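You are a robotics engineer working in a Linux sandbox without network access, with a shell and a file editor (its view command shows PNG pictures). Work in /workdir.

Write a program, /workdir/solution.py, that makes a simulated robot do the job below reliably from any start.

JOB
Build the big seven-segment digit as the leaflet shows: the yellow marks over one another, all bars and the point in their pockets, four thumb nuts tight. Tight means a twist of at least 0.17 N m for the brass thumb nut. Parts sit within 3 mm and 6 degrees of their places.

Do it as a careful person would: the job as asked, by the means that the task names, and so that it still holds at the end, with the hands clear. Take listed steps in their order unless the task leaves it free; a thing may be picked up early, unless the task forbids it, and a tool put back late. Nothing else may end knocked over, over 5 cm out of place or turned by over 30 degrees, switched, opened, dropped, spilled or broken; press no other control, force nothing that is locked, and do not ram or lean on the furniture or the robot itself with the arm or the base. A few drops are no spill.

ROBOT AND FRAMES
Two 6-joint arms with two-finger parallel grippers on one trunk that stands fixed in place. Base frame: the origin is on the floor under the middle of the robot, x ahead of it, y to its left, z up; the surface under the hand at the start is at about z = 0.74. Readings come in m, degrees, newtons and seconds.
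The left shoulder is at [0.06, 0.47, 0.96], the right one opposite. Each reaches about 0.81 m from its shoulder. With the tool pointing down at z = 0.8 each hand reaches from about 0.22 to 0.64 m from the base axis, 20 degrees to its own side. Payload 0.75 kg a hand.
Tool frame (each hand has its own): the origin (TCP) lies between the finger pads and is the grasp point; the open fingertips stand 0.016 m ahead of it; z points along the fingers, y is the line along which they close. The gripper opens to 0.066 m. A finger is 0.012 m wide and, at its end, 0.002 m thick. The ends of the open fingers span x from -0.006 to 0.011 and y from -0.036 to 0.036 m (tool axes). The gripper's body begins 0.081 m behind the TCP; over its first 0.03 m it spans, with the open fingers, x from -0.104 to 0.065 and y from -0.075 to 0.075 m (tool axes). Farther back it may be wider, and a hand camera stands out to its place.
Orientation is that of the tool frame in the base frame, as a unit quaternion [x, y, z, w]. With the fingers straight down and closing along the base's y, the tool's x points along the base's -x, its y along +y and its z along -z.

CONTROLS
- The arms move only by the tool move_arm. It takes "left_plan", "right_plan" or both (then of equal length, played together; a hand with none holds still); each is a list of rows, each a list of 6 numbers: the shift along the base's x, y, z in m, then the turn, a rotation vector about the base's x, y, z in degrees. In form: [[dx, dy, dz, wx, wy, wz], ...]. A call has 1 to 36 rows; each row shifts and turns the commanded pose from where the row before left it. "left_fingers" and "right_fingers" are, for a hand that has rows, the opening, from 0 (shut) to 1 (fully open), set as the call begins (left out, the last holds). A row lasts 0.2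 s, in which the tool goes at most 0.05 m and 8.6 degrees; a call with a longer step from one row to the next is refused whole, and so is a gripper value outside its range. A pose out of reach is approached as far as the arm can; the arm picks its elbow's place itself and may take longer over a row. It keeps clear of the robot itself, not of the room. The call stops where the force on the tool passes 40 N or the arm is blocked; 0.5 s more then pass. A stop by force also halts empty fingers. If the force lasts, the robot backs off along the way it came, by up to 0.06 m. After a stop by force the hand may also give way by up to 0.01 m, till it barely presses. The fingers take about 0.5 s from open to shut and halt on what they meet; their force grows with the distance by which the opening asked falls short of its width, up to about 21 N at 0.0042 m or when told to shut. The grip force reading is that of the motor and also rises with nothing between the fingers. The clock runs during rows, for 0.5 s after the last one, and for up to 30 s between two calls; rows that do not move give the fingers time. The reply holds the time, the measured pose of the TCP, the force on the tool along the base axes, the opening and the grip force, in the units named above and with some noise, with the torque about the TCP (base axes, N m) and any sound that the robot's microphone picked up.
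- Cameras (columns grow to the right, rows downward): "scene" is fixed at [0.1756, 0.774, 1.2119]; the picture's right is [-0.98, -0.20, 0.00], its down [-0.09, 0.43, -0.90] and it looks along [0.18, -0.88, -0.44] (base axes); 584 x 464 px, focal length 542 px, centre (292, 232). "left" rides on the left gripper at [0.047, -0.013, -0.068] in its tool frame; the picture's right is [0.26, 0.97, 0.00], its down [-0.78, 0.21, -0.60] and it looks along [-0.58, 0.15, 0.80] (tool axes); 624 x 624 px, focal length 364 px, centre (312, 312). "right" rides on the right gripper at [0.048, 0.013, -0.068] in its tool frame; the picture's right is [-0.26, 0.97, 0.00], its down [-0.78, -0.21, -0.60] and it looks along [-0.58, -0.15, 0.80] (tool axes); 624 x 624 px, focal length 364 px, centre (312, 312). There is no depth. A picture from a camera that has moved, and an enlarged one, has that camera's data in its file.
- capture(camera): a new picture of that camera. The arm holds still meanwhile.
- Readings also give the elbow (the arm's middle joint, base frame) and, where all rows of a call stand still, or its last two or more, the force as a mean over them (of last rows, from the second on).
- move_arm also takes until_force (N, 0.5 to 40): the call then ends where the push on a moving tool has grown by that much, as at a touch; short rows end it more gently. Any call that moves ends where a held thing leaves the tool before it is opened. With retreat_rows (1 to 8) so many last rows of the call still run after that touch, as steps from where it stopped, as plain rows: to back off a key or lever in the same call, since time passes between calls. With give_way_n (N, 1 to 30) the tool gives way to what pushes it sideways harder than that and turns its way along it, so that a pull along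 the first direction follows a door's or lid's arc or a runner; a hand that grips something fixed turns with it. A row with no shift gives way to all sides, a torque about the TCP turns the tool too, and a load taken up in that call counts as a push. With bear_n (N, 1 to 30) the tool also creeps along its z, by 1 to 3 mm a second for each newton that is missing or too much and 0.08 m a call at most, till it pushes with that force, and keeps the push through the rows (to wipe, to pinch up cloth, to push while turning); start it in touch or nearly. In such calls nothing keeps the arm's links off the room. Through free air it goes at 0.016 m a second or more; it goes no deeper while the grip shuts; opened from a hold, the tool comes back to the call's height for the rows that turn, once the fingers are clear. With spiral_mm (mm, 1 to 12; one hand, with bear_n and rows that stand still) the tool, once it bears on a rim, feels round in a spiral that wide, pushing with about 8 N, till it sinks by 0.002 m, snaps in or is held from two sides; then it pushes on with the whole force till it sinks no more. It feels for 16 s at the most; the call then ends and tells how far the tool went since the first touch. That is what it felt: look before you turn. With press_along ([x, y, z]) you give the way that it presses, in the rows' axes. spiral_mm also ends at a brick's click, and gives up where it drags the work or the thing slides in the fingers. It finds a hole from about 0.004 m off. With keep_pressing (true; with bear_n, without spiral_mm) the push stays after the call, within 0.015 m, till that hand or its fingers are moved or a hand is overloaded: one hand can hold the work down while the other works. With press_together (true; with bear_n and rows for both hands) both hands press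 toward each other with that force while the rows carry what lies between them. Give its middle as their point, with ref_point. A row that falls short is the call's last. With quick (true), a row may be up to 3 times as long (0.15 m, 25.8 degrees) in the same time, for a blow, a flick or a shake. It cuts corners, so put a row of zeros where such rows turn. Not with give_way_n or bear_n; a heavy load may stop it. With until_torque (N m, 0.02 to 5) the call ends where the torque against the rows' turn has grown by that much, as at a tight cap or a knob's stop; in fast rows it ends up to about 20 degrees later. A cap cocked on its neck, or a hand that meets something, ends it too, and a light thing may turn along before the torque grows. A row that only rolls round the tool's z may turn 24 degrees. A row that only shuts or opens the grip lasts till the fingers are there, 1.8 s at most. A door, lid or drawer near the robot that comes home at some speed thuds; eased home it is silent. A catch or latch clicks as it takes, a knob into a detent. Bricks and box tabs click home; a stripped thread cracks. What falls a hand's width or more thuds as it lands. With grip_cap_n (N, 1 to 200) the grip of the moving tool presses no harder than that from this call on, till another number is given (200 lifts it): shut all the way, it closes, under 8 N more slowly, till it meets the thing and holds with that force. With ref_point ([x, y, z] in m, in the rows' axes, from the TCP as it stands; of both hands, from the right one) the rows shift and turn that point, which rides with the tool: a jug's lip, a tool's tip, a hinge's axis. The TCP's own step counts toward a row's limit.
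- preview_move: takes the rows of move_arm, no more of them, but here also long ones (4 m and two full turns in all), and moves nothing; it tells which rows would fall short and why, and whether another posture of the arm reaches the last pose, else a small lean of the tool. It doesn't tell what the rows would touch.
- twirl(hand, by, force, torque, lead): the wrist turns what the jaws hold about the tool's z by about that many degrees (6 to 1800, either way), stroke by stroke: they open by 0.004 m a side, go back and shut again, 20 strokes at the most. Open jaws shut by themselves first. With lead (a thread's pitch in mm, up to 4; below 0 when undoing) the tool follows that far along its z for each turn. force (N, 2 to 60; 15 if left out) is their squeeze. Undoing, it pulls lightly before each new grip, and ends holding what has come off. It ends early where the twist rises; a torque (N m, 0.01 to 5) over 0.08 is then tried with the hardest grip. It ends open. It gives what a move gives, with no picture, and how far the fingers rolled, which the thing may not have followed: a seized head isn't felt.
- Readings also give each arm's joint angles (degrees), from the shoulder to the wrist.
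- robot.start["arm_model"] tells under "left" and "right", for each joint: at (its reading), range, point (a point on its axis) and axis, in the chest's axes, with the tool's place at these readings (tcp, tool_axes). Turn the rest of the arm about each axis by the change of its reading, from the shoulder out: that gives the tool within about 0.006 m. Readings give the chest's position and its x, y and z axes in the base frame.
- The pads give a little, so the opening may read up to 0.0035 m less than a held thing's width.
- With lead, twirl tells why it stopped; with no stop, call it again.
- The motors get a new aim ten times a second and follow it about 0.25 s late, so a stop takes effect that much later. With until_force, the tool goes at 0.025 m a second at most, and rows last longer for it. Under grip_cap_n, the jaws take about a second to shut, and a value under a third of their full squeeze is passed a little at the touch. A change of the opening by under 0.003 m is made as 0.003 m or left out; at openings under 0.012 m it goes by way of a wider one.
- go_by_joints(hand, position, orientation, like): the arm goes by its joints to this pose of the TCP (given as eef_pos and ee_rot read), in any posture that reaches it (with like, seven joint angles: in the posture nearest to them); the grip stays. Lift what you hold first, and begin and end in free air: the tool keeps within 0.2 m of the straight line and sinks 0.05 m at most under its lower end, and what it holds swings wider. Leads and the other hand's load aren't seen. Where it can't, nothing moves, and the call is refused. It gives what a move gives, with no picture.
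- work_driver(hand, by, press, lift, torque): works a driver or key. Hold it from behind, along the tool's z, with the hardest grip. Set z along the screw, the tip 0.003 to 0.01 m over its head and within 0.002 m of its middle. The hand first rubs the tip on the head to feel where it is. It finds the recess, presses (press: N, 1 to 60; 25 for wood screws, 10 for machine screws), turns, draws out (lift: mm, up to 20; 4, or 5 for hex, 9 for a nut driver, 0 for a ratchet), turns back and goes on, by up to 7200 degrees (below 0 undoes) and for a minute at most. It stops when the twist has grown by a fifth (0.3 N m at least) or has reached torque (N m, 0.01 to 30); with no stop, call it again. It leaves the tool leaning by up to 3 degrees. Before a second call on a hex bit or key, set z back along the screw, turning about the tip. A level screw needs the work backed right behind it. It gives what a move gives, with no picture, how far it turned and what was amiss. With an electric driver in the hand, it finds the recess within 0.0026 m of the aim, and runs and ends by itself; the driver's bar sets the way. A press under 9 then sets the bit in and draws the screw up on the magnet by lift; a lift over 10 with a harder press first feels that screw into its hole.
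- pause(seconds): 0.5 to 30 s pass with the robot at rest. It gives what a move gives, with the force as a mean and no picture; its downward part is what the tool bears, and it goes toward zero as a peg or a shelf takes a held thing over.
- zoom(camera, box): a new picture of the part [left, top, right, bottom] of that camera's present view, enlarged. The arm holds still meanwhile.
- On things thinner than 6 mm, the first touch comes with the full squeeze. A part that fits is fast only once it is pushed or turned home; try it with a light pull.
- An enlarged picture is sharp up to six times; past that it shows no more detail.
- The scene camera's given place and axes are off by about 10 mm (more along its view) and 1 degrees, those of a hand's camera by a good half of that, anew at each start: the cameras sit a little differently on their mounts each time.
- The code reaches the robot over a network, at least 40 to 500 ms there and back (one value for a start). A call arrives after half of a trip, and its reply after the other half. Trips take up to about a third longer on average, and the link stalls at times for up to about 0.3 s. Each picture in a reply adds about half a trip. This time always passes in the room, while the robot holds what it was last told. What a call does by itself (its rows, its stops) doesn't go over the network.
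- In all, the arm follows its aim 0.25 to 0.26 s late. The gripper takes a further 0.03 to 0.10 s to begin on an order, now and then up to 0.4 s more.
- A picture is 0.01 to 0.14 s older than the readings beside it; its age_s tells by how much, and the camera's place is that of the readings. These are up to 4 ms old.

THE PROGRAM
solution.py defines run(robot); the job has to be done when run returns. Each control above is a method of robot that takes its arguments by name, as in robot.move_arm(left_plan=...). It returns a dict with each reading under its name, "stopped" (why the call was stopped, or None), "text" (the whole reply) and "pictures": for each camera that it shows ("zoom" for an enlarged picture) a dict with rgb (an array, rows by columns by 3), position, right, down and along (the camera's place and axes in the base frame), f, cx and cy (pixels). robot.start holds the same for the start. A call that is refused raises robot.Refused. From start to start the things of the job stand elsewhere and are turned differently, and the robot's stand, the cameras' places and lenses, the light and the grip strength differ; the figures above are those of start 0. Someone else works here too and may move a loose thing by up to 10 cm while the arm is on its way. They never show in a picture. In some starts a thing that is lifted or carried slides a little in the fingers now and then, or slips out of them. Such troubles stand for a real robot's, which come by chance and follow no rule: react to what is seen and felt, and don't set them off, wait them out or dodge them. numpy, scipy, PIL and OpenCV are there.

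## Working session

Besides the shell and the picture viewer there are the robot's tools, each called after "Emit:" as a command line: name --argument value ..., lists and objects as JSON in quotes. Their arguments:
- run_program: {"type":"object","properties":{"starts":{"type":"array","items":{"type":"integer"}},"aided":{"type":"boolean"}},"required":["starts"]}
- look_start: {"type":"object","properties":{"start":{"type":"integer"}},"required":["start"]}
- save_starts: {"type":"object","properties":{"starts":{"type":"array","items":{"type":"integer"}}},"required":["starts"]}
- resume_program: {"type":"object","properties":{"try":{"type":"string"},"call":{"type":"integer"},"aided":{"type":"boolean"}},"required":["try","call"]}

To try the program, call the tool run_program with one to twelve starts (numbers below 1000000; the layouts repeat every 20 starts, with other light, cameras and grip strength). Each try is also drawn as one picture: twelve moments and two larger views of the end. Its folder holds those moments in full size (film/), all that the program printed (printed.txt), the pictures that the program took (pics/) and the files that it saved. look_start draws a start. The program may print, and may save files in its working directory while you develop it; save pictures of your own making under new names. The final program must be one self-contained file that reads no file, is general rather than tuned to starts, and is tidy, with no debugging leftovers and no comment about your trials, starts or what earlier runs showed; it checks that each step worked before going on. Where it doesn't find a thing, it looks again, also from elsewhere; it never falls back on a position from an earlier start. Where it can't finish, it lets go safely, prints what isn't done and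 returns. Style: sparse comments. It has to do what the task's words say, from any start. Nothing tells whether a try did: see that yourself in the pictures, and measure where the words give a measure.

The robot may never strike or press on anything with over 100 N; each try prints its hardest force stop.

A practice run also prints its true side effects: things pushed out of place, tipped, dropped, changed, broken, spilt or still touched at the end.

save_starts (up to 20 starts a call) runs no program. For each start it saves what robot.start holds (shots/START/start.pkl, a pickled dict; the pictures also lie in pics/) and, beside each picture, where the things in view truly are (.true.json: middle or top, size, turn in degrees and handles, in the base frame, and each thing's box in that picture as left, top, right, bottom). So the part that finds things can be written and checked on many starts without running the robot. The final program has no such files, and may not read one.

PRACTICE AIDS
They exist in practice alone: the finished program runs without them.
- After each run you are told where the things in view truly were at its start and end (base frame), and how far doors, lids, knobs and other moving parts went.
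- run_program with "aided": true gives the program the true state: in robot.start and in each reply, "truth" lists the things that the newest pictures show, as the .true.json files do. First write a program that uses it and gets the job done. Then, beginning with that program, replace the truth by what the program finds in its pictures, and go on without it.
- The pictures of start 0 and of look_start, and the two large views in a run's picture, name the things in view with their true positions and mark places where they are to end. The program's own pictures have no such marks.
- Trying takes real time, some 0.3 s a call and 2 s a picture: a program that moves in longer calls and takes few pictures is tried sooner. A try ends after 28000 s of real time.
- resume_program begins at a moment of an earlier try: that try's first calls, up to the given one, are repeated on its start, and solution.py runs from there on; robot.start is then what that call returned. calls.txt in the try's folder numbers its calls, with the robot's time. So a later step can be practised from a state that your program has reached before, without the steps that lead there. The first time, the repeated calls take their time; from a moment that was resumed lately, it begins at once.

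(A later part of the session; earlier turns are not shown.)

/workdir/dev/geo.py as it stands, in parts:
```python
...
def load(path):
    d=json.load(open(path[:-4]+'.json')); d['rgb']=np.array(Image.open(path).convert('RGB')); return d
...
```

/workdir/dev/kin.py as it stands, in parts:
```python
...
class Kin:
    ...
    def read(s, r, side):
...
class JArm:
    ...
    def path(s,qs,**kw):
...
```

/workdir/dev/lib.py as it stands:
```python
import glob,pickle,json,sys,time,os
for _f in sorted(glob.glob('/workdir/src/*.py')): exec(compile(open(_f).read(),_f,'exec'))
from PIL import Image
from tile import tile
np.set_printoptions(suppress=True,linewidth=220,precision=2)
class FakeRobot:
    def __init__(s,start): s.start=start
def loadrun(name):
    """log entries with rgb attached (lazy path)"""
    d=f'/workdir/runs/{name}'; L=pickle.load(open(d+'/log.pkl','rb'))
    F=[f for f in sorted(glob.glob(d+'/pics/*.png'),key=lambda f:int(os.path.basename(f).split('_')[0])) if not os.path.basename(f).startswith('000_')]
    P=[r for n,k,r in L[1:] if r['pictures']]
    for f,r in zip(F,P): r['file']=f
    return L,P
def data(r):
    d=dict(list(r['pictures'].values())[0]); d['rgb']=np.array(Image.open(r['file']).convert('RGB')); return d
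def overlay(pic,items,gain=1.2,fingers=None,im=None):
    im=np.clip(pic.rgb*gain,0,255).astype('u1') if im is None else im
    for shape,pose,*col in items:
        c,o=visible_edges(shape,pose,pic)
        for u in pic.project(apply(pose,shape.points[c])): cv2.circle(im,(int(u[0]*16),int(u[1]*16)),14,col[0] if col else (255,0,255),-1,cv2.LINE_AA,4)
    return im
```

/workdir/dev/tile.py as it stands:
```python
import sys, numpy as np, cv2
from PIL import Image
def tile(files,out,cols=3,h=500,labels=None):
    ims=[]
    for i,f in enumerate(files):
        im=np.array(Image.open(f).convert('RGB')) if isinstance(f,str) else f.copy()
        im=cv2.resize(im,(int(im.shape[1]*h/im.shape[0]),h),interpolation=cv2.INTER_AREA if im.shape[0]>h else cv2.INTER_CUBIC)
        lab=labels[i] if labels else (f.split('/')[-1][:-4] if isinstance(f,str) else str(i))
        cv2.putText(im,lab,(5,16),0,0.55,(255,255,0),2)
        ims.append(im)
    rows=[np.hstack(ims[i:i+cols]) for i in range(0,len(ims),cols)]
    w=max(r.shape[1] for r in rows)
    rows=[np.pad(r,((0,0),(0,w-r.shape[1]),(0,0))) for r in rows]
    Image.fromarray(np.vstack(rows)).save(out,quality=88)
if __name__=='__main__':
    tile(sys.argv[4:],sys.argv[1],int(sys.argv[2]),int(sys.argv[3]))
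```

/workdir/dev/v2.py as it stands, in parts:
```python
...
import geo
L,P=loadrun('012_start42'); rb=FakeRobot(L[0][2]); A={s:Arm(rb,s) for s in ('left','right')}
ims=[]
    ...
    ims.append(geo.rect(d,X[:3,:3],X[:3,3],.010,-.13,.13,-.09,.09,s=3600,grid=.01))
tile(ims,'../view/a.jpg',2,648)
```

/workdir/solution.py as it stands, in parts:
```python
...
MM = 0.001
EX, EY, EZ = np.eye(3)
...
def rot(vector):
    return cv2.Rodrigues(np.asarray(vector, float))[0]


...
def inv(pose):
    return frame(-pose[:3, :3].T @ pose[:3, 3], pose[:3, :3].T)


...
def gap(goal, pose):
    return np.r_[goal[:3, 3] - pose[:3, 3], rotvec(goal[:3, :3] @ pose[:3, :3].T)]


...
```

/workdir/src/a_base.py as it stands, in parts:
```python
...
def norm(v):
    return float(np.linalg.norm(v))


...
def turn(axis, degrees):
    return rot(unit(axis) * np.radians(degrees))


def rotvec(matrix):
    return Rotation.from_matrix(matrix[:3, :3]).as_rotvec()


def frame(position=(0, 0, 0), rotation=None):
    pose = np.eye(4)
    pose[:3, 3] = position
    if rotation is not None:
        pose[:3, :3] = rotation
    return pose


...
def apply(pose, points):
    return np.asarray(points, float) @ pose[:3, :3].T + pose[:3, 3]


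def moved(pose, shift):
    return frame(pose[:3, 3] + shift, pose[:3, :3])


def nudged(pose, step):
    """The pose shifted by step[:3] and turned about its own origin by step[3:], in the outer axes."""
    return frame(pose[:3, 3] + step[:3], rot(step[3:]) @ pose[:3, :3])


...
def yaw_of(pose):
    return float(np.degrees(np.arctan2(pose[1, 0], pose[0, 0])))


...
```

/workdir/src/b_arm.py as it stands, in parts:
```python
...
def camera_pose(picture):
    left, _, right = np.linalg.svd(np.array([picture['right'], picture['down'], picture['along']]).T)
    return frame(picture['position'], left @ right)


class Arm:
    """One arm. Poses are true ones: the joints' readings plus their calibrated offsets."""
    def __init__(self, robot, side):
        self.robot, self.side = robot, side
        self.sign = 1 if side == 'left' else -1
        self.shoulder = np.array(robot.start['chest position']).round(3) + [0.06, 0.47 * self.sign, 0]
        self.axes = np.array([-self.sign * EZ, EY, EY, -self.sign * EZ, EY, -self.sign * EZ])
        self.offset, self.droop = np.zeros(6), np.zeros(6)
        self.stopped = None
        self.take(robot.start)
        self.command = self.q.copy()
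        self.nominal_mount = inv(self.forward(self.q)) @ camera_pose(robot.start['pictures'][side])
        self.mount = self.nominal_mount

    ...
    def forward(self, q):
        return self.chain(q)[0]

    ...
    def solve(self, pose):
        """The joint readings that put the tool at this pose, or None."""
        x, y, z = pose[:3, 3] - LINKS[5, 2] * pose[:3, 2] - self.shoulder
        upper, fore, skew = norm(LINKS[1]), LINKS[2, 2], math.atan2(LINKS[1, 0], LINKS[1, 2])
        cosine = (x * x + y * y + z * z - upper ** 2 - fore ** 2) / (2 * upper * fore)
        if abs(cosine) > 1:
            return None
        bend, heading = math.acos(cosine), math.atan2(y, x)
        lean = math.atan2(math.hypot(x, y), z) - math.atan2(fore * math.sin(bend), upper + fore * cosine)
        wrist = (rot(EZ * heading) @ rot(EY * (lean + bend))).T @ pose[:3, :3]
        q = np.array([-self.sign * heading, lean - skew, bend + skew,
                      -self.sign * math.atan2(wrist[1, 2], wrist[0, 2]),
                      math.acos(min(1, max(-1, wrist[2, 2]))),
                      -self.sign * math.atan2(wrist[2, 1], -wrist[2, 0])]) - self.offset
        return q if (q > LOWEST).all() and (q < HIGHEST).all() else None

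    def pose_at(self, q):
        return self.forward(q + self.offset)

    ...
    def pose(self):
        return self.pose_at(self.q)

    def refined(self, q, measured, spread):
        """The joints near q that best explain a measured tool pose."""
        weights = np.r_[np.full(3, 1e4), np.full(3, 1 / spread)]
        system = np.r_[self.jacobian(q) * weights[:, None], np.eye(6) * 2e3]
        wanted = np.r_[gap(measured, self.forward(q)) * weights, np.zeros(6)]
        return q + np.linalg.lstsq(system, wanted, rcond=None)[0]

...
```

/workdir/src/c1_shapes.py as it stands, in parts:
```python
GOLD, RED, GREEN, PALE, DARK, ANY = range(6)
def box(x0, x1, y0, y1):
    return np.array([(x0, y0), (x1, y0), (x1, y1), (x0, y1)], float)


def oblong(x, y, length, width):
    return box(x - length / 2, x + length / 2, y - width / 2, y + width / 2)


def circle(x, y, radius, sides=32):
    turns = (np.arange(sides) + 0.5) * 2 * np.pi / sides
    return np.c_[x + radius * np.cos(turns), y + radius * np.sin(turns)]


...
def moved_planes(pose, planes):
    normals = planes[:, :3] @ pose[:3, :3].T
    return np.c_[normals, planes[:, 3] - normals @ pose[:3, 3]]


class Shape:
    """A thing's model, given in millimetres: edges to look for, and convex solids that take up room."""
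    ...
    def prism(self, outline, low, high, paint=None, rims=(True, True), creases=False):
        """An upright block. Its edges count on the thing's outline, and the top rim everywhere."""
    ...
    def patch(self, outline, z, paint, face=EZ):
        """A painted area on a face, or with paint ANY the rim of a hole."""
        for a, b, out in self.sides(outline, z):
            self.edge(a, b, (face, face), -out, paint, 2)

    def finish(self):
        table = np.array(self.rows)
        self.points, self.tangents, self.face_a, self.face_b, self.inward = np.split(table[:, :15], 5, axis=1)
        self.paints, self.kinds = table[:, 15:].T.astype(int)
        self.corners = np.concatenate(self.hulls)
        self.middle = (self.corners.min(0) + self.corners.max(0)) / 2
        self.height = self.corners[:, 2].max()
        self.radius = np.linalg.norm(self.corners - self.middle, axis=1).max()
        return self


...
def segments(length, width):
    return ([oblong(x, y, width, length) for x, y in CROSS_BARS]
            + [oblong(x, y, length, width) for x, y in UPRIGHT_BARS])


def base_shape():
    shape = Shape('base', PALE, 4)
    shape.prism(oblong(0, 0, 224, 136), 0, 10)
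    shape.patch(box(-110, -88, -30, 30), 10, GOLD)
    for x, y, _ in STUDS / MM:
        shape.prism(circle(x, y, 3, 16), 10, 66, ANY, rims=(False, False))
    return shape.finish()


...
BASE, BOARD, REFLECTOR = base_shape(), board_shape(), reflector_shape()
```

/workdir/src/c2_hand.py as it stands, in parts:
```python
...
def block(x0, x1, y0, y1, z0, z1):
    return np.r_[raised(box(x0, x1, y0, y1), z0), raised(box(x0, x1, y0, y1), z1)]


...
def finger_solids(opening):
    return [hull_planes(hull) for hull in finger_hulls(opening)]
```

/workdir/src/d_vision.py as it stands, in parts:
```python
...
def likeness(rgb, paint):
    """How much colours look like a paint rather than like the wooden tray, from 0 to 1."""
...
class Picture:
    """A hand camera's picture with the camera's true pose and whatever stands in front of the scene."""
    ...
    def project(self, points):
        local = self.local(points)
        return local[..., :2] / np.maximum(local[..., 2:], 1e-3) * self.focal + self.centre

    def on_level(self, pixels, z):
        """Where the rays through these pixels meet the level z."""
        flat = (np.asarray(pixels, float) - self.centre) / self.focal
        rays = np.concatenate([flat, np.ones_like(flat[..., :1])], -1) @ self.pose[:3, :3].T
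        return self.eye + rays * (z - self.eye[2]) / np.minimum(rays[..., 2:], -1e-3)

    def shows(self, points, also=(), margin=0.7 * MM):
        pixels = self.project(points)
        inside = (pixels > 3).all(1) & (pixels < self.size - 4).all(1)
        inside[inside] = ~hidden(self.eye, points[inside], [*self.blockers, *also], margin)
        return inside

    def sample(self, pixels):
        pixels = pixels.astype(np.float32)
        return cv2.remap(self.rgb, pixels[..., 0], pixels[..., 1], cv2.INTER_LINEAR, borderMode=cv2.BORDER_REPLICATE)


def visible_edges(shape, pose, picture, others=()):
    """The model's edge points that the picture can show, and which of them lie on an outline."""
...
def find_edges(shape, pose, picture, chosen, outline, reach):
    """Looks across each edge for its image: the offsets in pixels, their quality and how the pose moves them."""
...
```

View /workdir/view/a.jpg

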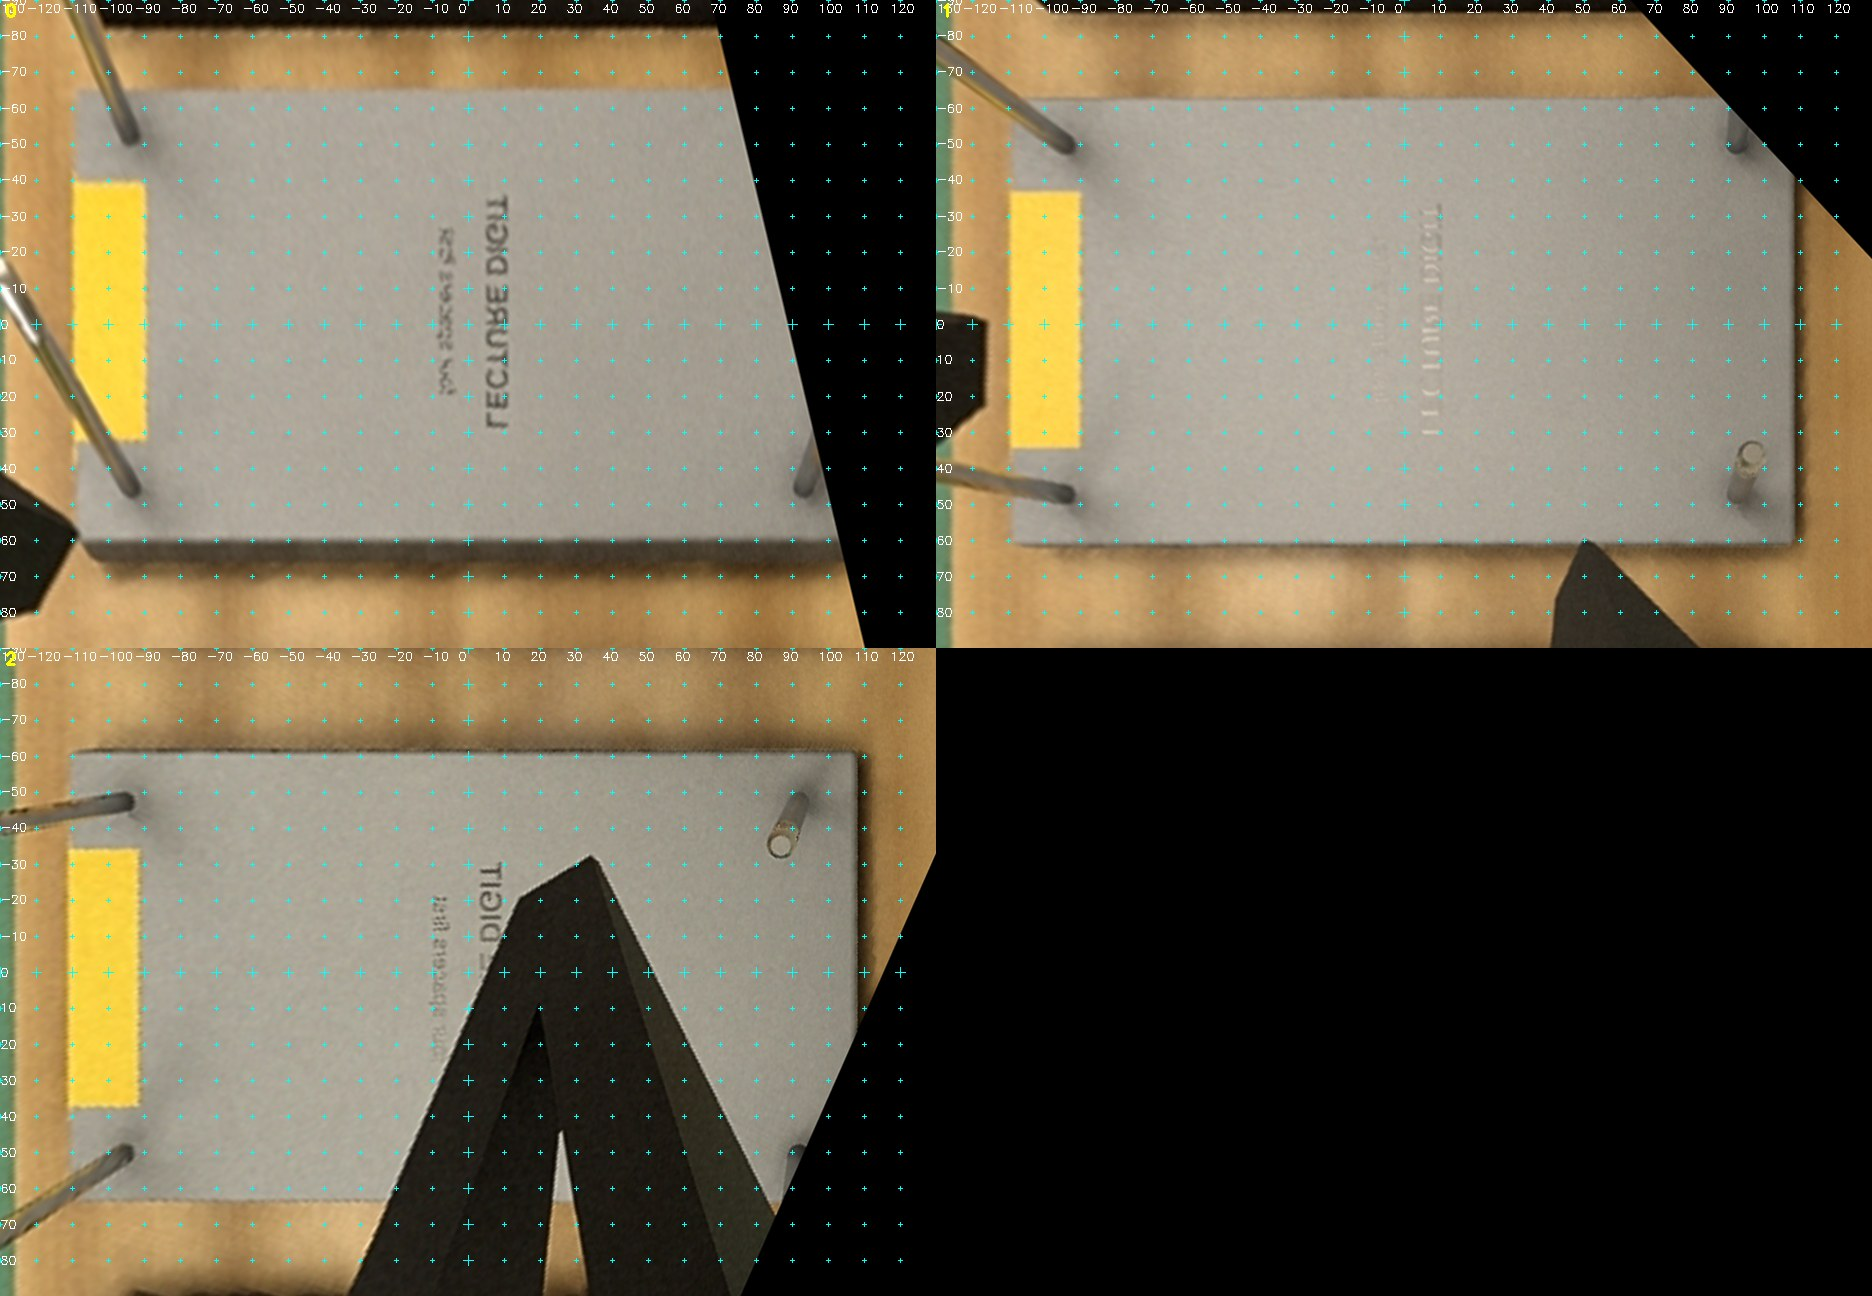

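```bash
cd /workdir; python3 - <<'E'
s=open('src/c1_shapes.py').read()
s=s.replace("oblong(0, 0, 224, 136), 0, 10)","oblong(0, 0, 216, 122), 0, 12)").replace("box(-110, -88, -30, 30), 10, GOLD)","box(-108, -89, -35, 35), 12, GOLD)").replace("circle(x, y, 3, 16), 10, 66","circle(x, y, 3, 16), 12, 67")
s=s.replace("        self.middle = (","        self.mark = self.points[self.paints == GOLD].mean(0) if GOLD in self.paints else None\n        self.middle = (")
open('src/c1_shapes.py','w').write(s)
s=open('src/b_arm.py').read()
s=s.replace("self.offset, self.droop = np.zeros(6), np.zeros(6)","self.offset, self.shift, self.droop = np.zeros(6), np.zeros(3), np.zeros(6)")
s=s.replace("pose[:3, 2] - self.shoulder\n","pose[:3, 2] - self.shoulder - self.shift\n")
s=s.replace("return self.forward(q + self.offset)","return moved(self.forward(q + self.offset), self.shift)")
open('src/b_arm.py','w').write(s)
E
cat > src/e_plates.py <<'E'


TABLE, TRAY = 0.740, 0.749
COARSE, FINE = (9, 6, 3, 1.5, 0.7, 0.4), (2.5, 1.2, 0.6, 0.3)


def blobs(picture, paint, least=12):
    """Outlines of the patches of this paint."""
    mask = (likeness(cv2.blur(picture.rgb, (3, 3)), paint) > 0.5).astype(np.uint8)
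    mask = cv2.morphologyEx(mask, cv2.MORPH_OPEN, np.ones((3, 3), np.uint8))
    outlines = cv2.findContours(mask, cv2.RETR_EXTERNAL, cv2.CHAIN_APPROX_NONE)[0]
    return [outline[:, 0] for outline in outlines if cv2.contourArea(outline) >= least]


def extent(points):
    """Middle, length, width and heading of the smallest level rectangle around these points."""
    middle, (length, width), heading = cv2.minAreaRect((points[:, :2] / MM).astype(np.float32))
    if length < width:
        length, width, heading = width, length, heading + 90
    return np.r_[np.array(middle) * MM, points[0, 2]], length, width, heading


def plates_in(picture, shapes, levels=(-0.012, 0.012, 0.036)):
    """Fits of the plates whose yellow marks show in the picture."""
    face = np.array([(x, y, 0.0) for x in (-78, -70, 70, 85) for y in (-25, 0, 25)]) * MM
    found = {}
    for outline, level in itertools.product(blobs(picture, GOLD, 150), levels):
        middle, length, width, heading = extent(picture.on_level(outline, TRAY + level))
        if not (45 < length < 95 and 7 < width < 0.55 * length):
            continue
        for shape, side in itertools.product(shapes, (90, -90)):
            rotation = turn(EZ, heading + side)
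            guess = frame(middle - rotation @ shape.mark, rotation)
            probes = apply(guess, face + EZ * shape.mark[2])
            probes = probes[picture.shows(probes)]
            if len(probes) < 4 or likeness(picture.sample(picture.project(probes)[None]), shape.paint).mean() < 0.6:
                continue
            fit = Fit(shape, [picture], guess, (20, 20, 20, 6, 6, 6), COARSE)
            if fit.support > 0.6 and fit.matches > max(90, found[shape].matches if shape in found else 0):
                found[shape] = fit
    return found


def cross_matrix(v):
    return np.cross(np.eye(3), v)


class Sighting:
    """A plate's pose relative to a hand camera, at known joint readings."""

    def __init__(self, picture, fit):
        self.q, self.shape, self.seen = picture.q, fit.shape, inv(picture.pose) @ fit.pose
        carried = np.block([[np.eye(3), -cross_matrix(fit.pose[:3, 3] - picture.eye)], [np.zeros((3, 3)), np.eye(3)]])
        wobble = carried @ np.diag(np.repeat([0.35 * MM, np.radians(0.08)], 3) ** 2) @ carried.T
        self.weights = np.linalg.cholesky(np.linalg.inv(np.linalg.inv(fit.knowledge + np.eye(6) * 100) + wobble)).T


def calibrate(arm, sightings, plates, fixed_base):
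    """Finds the arm's joint offsets and camera mount, and the plates' poses; returns each sighting's misfit."""
    shapes = [shape for shape in plates if any(sighting.shape is shape for sighting in sightings)]
    level = {shape: frame(plates[shape][:3, 3] * (1, 1, 0) + EZ * TRAY, turn(EZ, yaw_of(plates[shape]))) for shape in shapes}
    degree = np.pi / 180
    spread = [np.full(6, 2 * degree), np.repeat([5 * MM, 0.7 * degree], 3), np.array([2, 2, 20]) * MM]
    for shape in shapes:
        loose = 1e-3 if fixed_base else 1
        spread.append([0.1 * loose, 0.1 * loose, 1e-5, 1e-4, 1e-4, loose] if shape is BASE else [0.1, 0.1, 0.05, 1, 1, 1])
    spread = np.concatenate(spread)

    def adopt(x):
        x = x * spread
        arm.offset, arm.mount, arm.shift = x[:6], nudged(arm.nominal_mount, x[6:12]), x[12:15]
        plates.update({shape: nudged(level[shape], step) for shape, step in zip(shapes, x[15:].reshape(-1, 6))})
        return np.array([s.weights @ gap(arm.pose_at(s.q) @ arm.mount @ s.seen, plates[s.shape]) for s in sightings])

    x, trust = np.zeros(len(spread)), np.ones((len(sightings), 1))
    for tolerance in (300, 30, 10, 5, 4, 4):
        misfit = adopt(x)
        slopes = np.array([((adopt(x + step) - misfit) * trust).ravel() * 1e4 for step in np.eye(len(x)) * 1e-4])
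        x = x - np.linalg.solve(slopes @ slopes.T + np.eye(len(x)), slopes @ (misfit * trust).ravel() + x)
        trust = (1 + (adopt(x) ** 2).sum(1, keepdims=True) / tolerance ** 2) ** -0.5
    return np.linalg.norm(adopt(x), axis=1)


def placed(arm, data, q, opening, held=()):
    """The picture with its camera at the place that the arm's calibration gives."""
    tool = arm.pose_at(q)
    solids = [*finger_solids(round(opening, 4)), *held]
    picture = Picture(data, tool @ arm.mount, [moved_planes(tool, planes) for planes in solids])
    picture.q, picture.data, picture.tool = q, data, tool
    return picture
E
cat >> dev/lib.py <<'E'
def picof(a,r):
    d=data(r); q=a.refined(r['q'],camera_pose(d)@inv(a.nominal_mount),2e-4)
    return placed(a,d,q,r['width'])
def calib_run(name,verbose=True):
    L,P=loadrun(name); rb=FakeRobot(L[0][2]); A={s:Arm(rb,s) for s in ('left','right')}; plates={}; out=[]
    for side,a in A.items():
        pics=[picof(a,r) for r in P if r.get('tag')=='cal' and r['side']==side]
        S=[]
        for p in pics:
            for sh,f in plates_in(p,(BASE,BOARD,REFLECTOR)).items(): S.append(Sighting(p,f)); plates.setdefault(sh,f.pose)
        m=calibrate(a,S,plates,side=='right'); n0=len(S)
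        for reaches in (COARSE[1:],FINE):
            pics=[placed(a,p.data,p.q,.066) for p in pics]; S=[]; F=[]
            for p in pics:
                for sh,g in plates.items():
                    f=Fit(sh,[p],g,(5,5,5,1.5,1.5,1.5),reaches)
                    if f.support>.6 and f.matches>70: S.append(Sighting(p,f)); F.append((p,f))
            m2=calibrate(a,S,plates,side=='right')
        out+=[(placed(a,p.data,p.q,.066),f.shape) for p,f in F]
        if verbose: print(name[9:],side[0],n0,len(S),'mis',np.median(m).round(1),m.max().round(1),'|',np.median(m2).round(1),m2.max().round(1),'off',np.degrees(a.offset),'cam',gap(a.mount,a.nominal_mount)*np.repeat([1000,57.3],3),'sh',a.shift*1000)
    if verbose: print('    ',*[(sh.name[:4],(p[:3,3]*1000).round(1).tolist(),np.degrees(rotvec(p)).round(2).tolist()) for sh,p in plates.items()])
    return A,plates,P,out
RUNS=[os.path.basename(f) for f in sorted(glob.glob('/workdir/runs/012*'))]
E
cd dev; cat > v3.py <<'E'
from lib import *
t=time.time()
for n in RUNS: calib_run(n)
print(time.time()-t)
E
python3 v3.py
```

```text
110 l 9 17 mis 5.4 24.2 | 5.3 25.3 off [ 0.04 -2.06  0.41 -0.24 -1.36  2.48] cam [ 5.34 -5.98 -9.99 -0.46 -0.43 -0.23] sh [ -0.01  -0.01 -20.02]
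110 r 13 21 mis 7.7 43.5 | 2.4 22.7 off [ 0.12 -0.13 -0.23 -0.29  0.34 -1.85] cam [ 1.92 -3.2   5.83 -0.31 -0.69 -0.17] sh [ 9.85 -7.66 -0.82]
     ('lamp', [517.8, 77.1, 756.9], [-0.51, -0.15, 6.82]) ('refl', [545.8, -241.9, 748.2], [-0.15, -0.36, 0.57]) ('base', [545.2, -85.3, 749.0], [0.0, -0.0, 0.79])
135 l 16 21 mis 2.0 7.9 | 2.5 7.2 off [ 0.21 -0.07  0.05  1.7  -2.71  0.14] cam [  5.26  -1.46 -11.01  -0.38  -0.18  -0.02] sh [0.   0.   1.34]
135 r 14 19 mis 3.8 45.7 | 2.0 13.4 off [-0.55  0.27 -0.37 -0.12 -1.61 -4.21] cam [ 4.77  2.75  2.59 -0.24  0.26 -0.54] sh [-7.   -3.18  1.12]
     ('base', [488.7, -86.8, 749.0], [0.0, 0.0, -0.42]) ('refl', [454.9, -231.9, 747.8], [0.13, -0.2, 174.97]) ('lamp', [488.7, 68.6, 758.1], [0.11, 0.22, -0.33])
21 l 10 20 mis 2.9 38.6 | 2.3 11.3 off [ 0.23 -0.01  0.1  -1.85 -0.7  -1.79] cam [-5.8   6.74  6.39 -0.45 -0.07  0.14] sh [-0.   -0.    0.08]
21 r 13 21 mis 3.0 14.1 | 2.4 10.3 off [-0.43 -0.14  0.01  2.43  0.44 -2.26] cam [  1.91  -4.08 -10.06   0.44   0.5   -0.2 ] sh [ 9.33 -0.87  1.35]
     ('refl', [391.8, -132.5, 747.7], [-0.08, -0.1, 0.43]) ('base', [390.4, 23.1, 749.0], [-0.0, -0.0, 0.45]) ('lamp', [389.3, 178.7, 756.4], [-0.94, -0.06, 0.57])
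42 l 15 21 mis 3.9 35.2 | 2.6 20.0 off [-0.23  0.07 -0.15 -4.   -1.63  3.35] cam [ 9.34 -2.72 -8.2  -0.25 -0.32 -0.41] sh [-0.   -0.   -0.95]
42 r 14 19 mis 11.0 42.7 | 3.6 14.9 off [ 0.36  0.21 -0.57  0.65  1.71 -0.93] cam [-1.71  0.11 -2.05 -0.2  -0.04 -0.12] sh [26.42  6.03  0.95]
     ('base', [404.8, -69.6, 749.0], [0.0, -0.0, 0.91]) ('lamp', [402.2, 85.9, 757.2], [-0.69, -0.24, 0.77]) ('refl', [406.2, -225.1, 748.6], [-0.05, -0.1, 0.76])
63 l 12 20 mis 4.4 41.6 | 3.8 33.9 off [ 0.07  0.14  0.02 -0.93 -1.57  1.13] cam [ 3.04 -4.81  3.95  0.13  0.24 -0.07] sh [-0.   -0.    1.96]
63 r 15 20 mis 4.4 25.2 | 1.7 11.8 off [ 0.27 -0.01 -0.3  -0.33 -0.59 -1.61] cam [10.48 -0.35 -9.72  0.2  -0.71 -0.15] sh [ 4.61 -1.6   0.02]
     ('base', [492.9, -28.5, 749.0], [0.0, 0.0, 0.26]) ('lamp', [491.8, 126.0, 757.5], [-0.11, -0.15, 0.25]) ('refl', [493.1, -184.9, 747.8], [0.1, -0.16, 0.22])
84 l 15 20 mis 4.3 40.3 | 2.6 9.2 off [-0.92  0.18  0.11  1.81 -2.27 -2.94] cam [-0.46  2.07 -4.86 -0.35  0.05  0.33] sh [ 0.   -0.    3.09]
84 r 12 19 mis 2.1 36.2 | 3.7 19.6 off [ 2.02  0.08 -0.41 -5.84  0.45 -1.08] cam [ 1.65  0.65  4.87  0.47 -0.12 -0.14] sh [10.8   1.69 -2.92]
     ('base', [495.2, -28.6, 749.0], [0.0, 0.0, 0.38]) ('lamp', [413.5, 122.8, 757.5], [11.63, -0.19, -176.97]) ('refl', [495.6, -184.3, 746.1], [0.41, -0.02, 0.43])
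41.58971452713013
```

```bash
cd /workdir/dev; cat > dims.py <<'E'
from lib import *
def optimise(build,par,views,iters=4,fixed=(),reaches=(2,1.2,.6,.4),sigma=None,show=True):
    """views: list of (picture,[(key,pose)],pose prior sigmas); build(par)->{key:Shape}. One common pose correction per view."""
    keys=[k for k in par if k not in fixed]; par=dict(par); p0=dict(par)
    views=[[v[0],list(v[1]),v[2]] for v in views]
    for reach in reaches:
        S=build(par); D={}
        for k in keys:
            S2=build({**par,k:par[k]+1e-3}); D[k]={n:(S2[n].points-S[n].points)/1e-3 if S2[n].points.shape==S[n].points.shape else S[n].points*0 for n in S}
        H=np.zeros((len(keys),)*2); g=np.zeros(len(keys)); keep=[]; allres=[]
        for v in views:
            pic,items,sig=v; rows=[]; c=np.mean([p[:3,3] for n,p in items],0)
            for n,pose in items:
                ch,o=visible_edges(S[n],pose,pic)
                if len(ch)<6: continue
                t=find_edges(S[n],pose,pic,ch,o,reach*MM); push=t[:,3:6]
                rows.append(np.c_[t[:,:3],push,np.cross(apply(pose,S[n].points[ch])-c,push),np.array([((D[k][n][ch]@pose[:3,:3].T)*push).sum(1) for k in keys]).T])
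            t=np.concatenate(rows); off,qu,tol=t[:,:3].T; J=t[:,3:9]; B=t[:,9:]; pr=np.diag(1/(np.array(sig)*np.repeat([MM,np.pi/180],3))**2); x=np.zeros(6)
            for _ in range(5):
                w=qu/(1+((off-J@x)/tol)**2); w*=min(1,60/w.sum()); A=np.linalg.inv(J.T@(J*w[:,None])+pr); x=A@(J.T@(w*off))
            C=J.T@(B*w[:,None]); H+=B.T@(B*w[:,None])-C.T@A@C; g+=B.T@(w*off)-C.T@x; keep.append((v,c,x,A@C)); allres+=list(abs(off-J@x)[qu>.3])
        H+=np.eye(len(keys))*.3; d=np.linalg.solve(H,g)
        for k,s in zip(keys,d): par[k]+=s
        for v,c,x,AC in keep:
            x=x-AC@d; M=frame(c+x[:3],rot(x[3:]))@frame(-c); v[1]=[(n,M@p) for n,p in v[1]]
    sd=np.sqrt(np.diag(np.linalg.inv(H)))
    if show: print('res',np.percentile(allres,[50,80]).round(2),' '.join(f'{k}={par[k]:.2f}({s:.2f})' for k,s in zip(keys,sd)))
    return par,views
E
cat > v4.py <<'E'
from dims import *
def build(p):
    g=lambda *k:[p[x] for x in k]
    b=Shape('base',PALE,4); b.prism(oblong(0,0,p['bl'],p['bw']),p['b0'],p['bh']); b.patch(box(p['by0'],p['by1'],-p['byw'],p['byw']),p['byh'],GOLD)
    for x,y,_ in np.sign(STUDS): b.prism(circle(x*p['sx'],y*p['sy'],p['sr'],16),12,66,ANY,rims=(False,False))
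    o=Shape('board',GREEN,4); o.prism(oblong(0,0,p['ol'],p['ow']),p['o0'],p['oh']); o.prism(oblong(p['cx'],0,p['cl'],p['cw']),p['oh'],p['ch'],DARK); o.patch(box(p['oy0'],p['oy1'],-p['oyw'],p['oyw']),p['oyh'],GOLD)
    for l in segments(p['pl'],p['pw']): o.patch(l,p['ph'],ANY)
    for x,y,_ in STUDS/MM: o.patch(circle(x,y,p['ohr'],8),p['oh'],ANY)
    r=Shape('refl',DARK,4); r.prism(oblong(0,0,p['rl'],p['rw']),p['r0'],p['rh']); r.patch(box(p['ry0'],p['ry1'],-p['ryw'],p['ryw']),p['ryh'],GOLD)
    for l in segments(p['kl'],p['kw'])+[oblong(x,0,p['wl'],p['ww']) for x in (-28,28)]: r.patch(l,p['kh'],ANY)
    r.patch(circle(*POINT_PLACE,p['dr'],12),p['kh'],ANY)
    for x,y,_ in STUDS/MM: r.prism(circle(x,y,p['br'],16),p['rh'],p['bt'],rims=(False,True)); r.patch(circle(x,y,p['rhr'],8),p['bt'],ANY)
    return {'base':b.finish(),'board':o.finish(),'refl':r.finish()}
par=dict(bl=216,bw=122,b0=0,bh=12,by0=-108,by1=-89,byw=35,byh=12,sx=92,sy=48,sr=3,ol=212,ow=124,o0=0,oh=3,cx=-28,cl=14,cw=26,ch=15,oy0=-103.5,oy1=-90.5,oyw=30,oyh=3,pl=38.4,pw=7.2,ph=3,ohr=3.65,rl=212,rw=124,r0=0,rh=12,ry0=-103.5,ry1=-90.5,ryw=30,ryh=12,kl=38.8,kw=12.8,wl=34,ww=34,kh=12,dr=5.35,br=9,bt=20,rhr=3.5)
if not os.path.exists('v4.pkl'):
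  V=[]
  for n,b in (('012_start21',(.385,.02)),('012_start42',(.385,-.08)),('012_start63',(.485,-.03))):
    A,plates,P,out=calib_run(n,False); W={'base':frame((*b,.749)),'board':frame((b[0],b[1]+.155,.757)),'refl':frame((b[0],b[1]-.155,.749))}
    for r in P:
        if r['tag'] not in('cal','stud'): continue
        p=picof(A[r['side']],r); F={k:Fit(s,[p],plates[s],(8,8,8,2,2,2),COARSE) for k,s in (('board',BOARD),('refl',REFLECTOR))}
        k=max(F,key=lambda k:F[k].matches)
        if F[k].support>.7 and F[k].matches>200:
            M=F[k].pose@inv(W[k]); p.data=None; p.rgb=p.rgb.astype('u1'); V.append((p,[(j,M@w) for j,w in W.items()],(50,50,50,10,10,10)))
  pickle.dump(V,open('v4.pkl','wb'))
V=pickle.load(open('v4.pkl','rb')); print(len(V))
for v in V: v[0].rgb=v[0].rgb.astype('f4')
par,V=optimise(build,par,V,reaches=(2.5,2,1.5,1,.6,.4,.4,.4))
S=build(par); ims=[overlay(v[0],[(S[n],p) for n,p in v[1]]) for v in V[::7]]
tile(ims[:6],'../view/a.jpg',3,624)
E
python3 v4.py
```

```text
52
res [0.37 1.04] bl=214.49(0.07) bw=122.00(1.83) b0=1.62(0.51) bh=12.11(0.51) by0=-107.02(0.03) by1=-87.88(0.03) byw=35.07(0.04) byh=12.71(0.51) sx=92.00(0.02) sy=47.97(0.02) sr=2.85(0.01) ol=211.87(0.06) ow=123.70(0.04) o0=2.24(0.51) oh=2.44(0.51) cx=-28.71(0.11) cl=11.76(0.22) cw=26.00(1.83) ch=15.14(0.53) oy0=-103.21(0.05) oy1=-90.81(0.04) oyw=30.22(0.07) oyh=2.83(0.51) pl=38.51(0.05) pw=7.14(0.02) ph=2.90(0.51) ohr=3.62(0.03) rl=211.85(0.06) rw=123.91(0.05) r0=0.72(0.51) rh=10.17(0.51) ry0=-103.22(0.05) ry1=-90.75(0.04) ryw=30.23(0.07) ryh=10.60(0.51) kl=38.65(0.04) kw=12.74(0.02) wl=34.00(1.83) ww=34.00(1.83) kh=10.20(0.51) dr=5.39(0.05) br=8.98(0.04) bt=20.41(0.51) rhr=3.47(0.03)
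```

View /workdir/view/a.jpg

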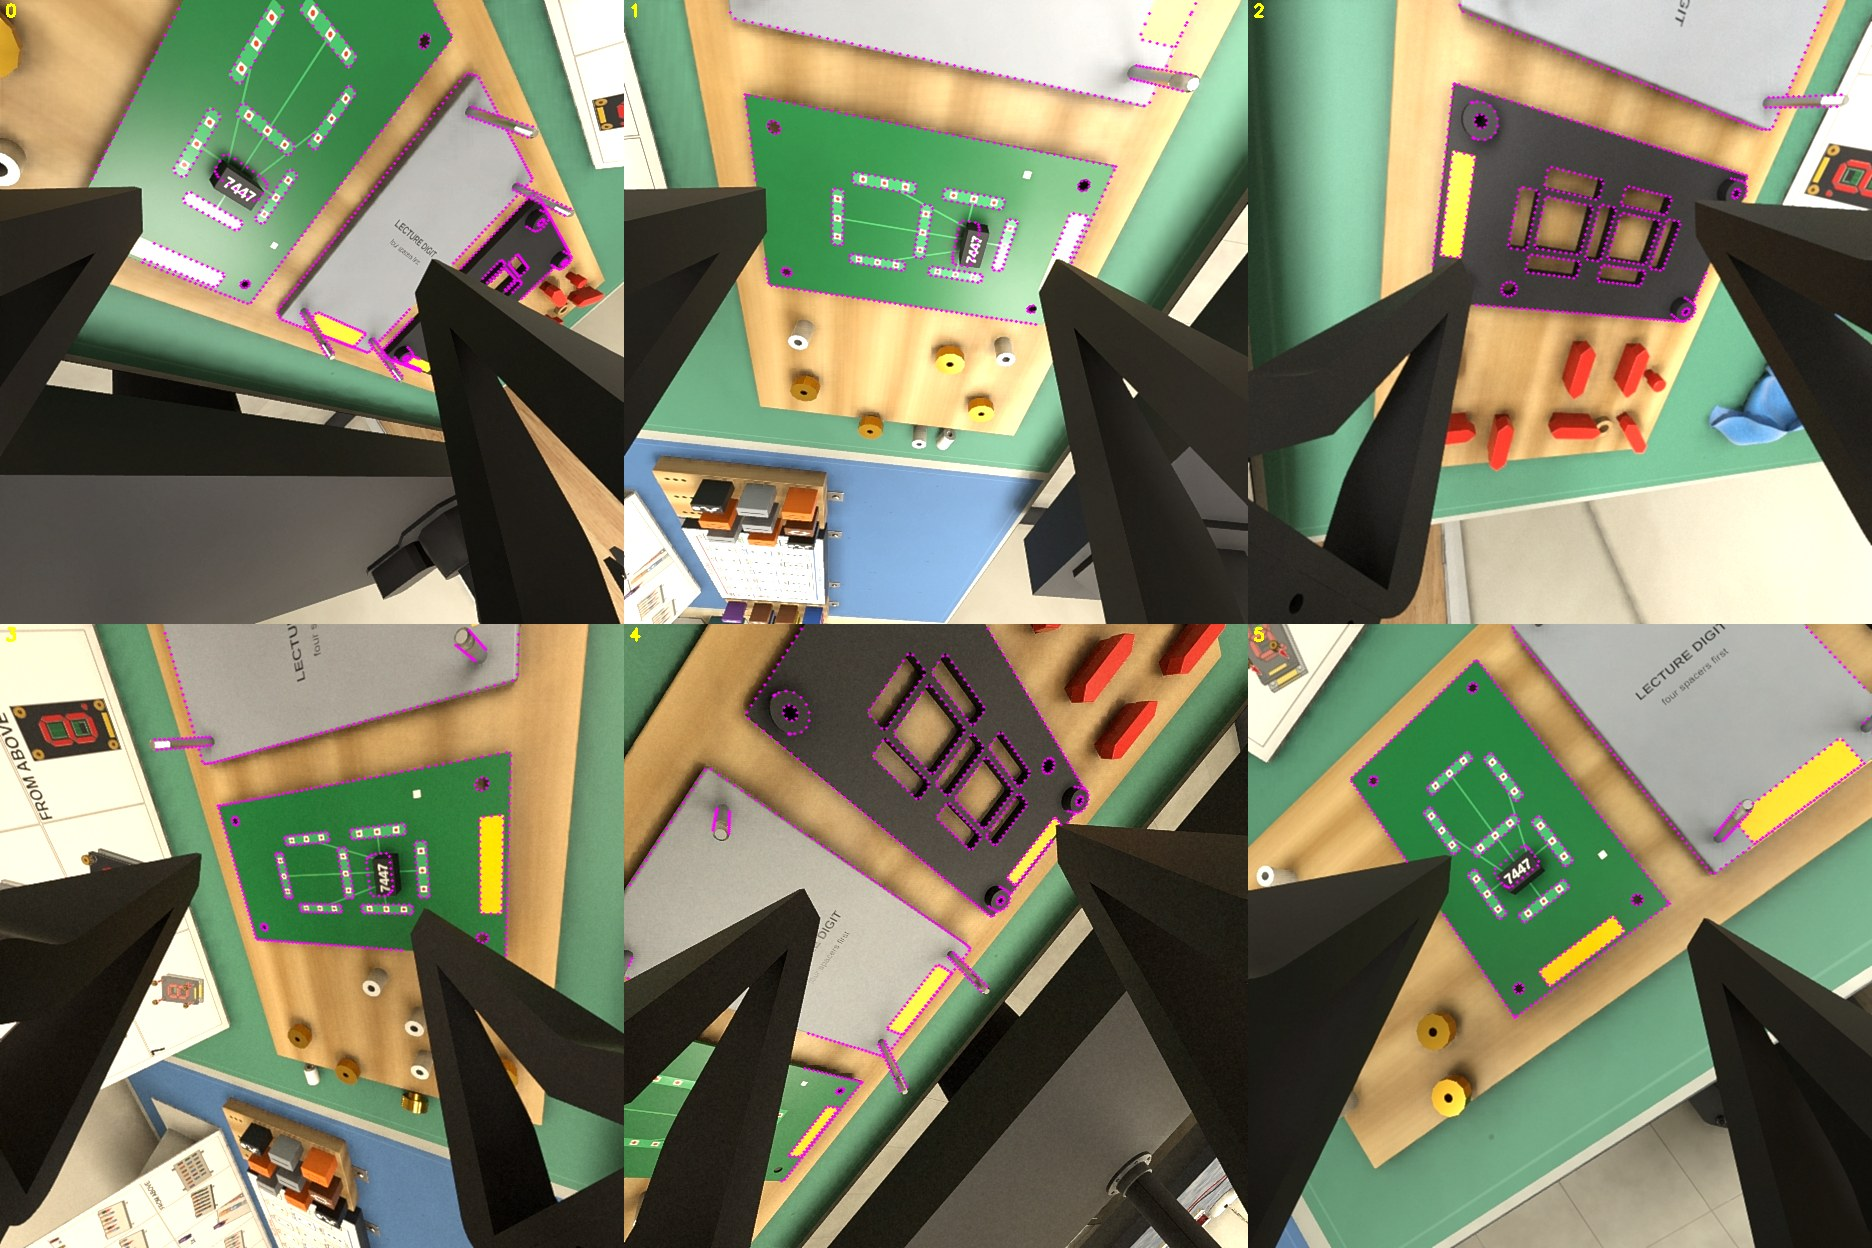

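```bash
cd /workdir/dev; python3 - <<'E'
s=open('v4.py').read()
s=s.replace("p['b0'],p['bh']);","p['b0'],p['bh'],creases=True);")
s=s.replace("par,V=optimise","par.update(bl=214.6,bw=122.5,b0=1,by0=-107,by1=-88,byh=12.5,sr=2.9,oh=2.4,o0=.5,cx=-28,cl=16.2,cw=26.3,oyh=2.8,ph=2.8,rh=10,ryh=10.4,kh=10,wl=34.1,ww=34.1,bt=20,byw=35.1,oyw=30.2,ryw=30.2)\npar,V=optimise").replace("reaches=(2.5,2,1.5,1,.6,.4,.4,.4)","reaches=(2,1.5,1,.6,.4,.4,.4),fixed=('kh',)")
s=s[:s.index("S=build(par); ims")]+'''S=build(par); ims=[]
for v in V:
    p=v[0]; pose=dict(v[1])['board']; c=apply(pose,[-.028,0,.01]); u=p.project(c)
    if p.shows(c[None])[0] and u.min()>45 and u.max()<579 and norm(c-p.eye)<.26:
        M=np.array([[5,0,225-5*u[0]],[0,5,225-5*u[1]]]); im=np.clip(cv2.warpAffine(p.rgb,M,(450,450),flags=cv2.INTER_CUBIC)*1.5,0,255).astype('u1')
        for w in p.project(apply(pose,S['board'].hulls[1])): cv2.circle(im,tuple(int(x) for x in M@np.r_[w,1]),3,(255,0,255),-1)
        ims.append(im)
tile(ims[:8],'../view/a.jpg',4,400)
'''
open('v4.py','w').write(s)
E
python3 v4.py
```

```text
52
res [0.36 0.97] bl=215.19(0.06) bw=122.97(0.03) b0=2.64(0.11) bh=11.37(0.05) by0=-107.02(0.04) by1=-87.88(0.03) byw=35.09(0.04) byh=12.52(0.07) sx=92.00(0.02) sy=47.99(0.02) sr=2.85(0.01) ol=211.83(0.06) ow=123.72(0.04) o0=2.15(0.09) oh=2.34(0.09) cx=-29.80(0.11) cl=14.22(0.23) cw=25.80(0.15) ch=15.23(0.21) oy0=-103.20(0.05) oy1=-90.80(0.05) oyw=30.23(0.07) oyh=2.72(0.12) pl=38.50(0.05) pw=7.13(0.02) ph=2.82(0.09) ohr=3.61(0.03) rl=211.83(0.06) rw=123.89(0.05) r0=0.52(0.10) rh=9.96(0.05) ry0=-103.21(0.05) ry1=-90.74(0.04) ryw=30.23(0.07) ryh=10.39(0.08) kl=38.65(0.04) kw=12.74(0.02) wl=33.96(0.05) ww=33.98(0.05) dr=5.39(0.05) br=8.98(0.04) bt=20.19(0.05) rhr=3.47(0.03)
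```

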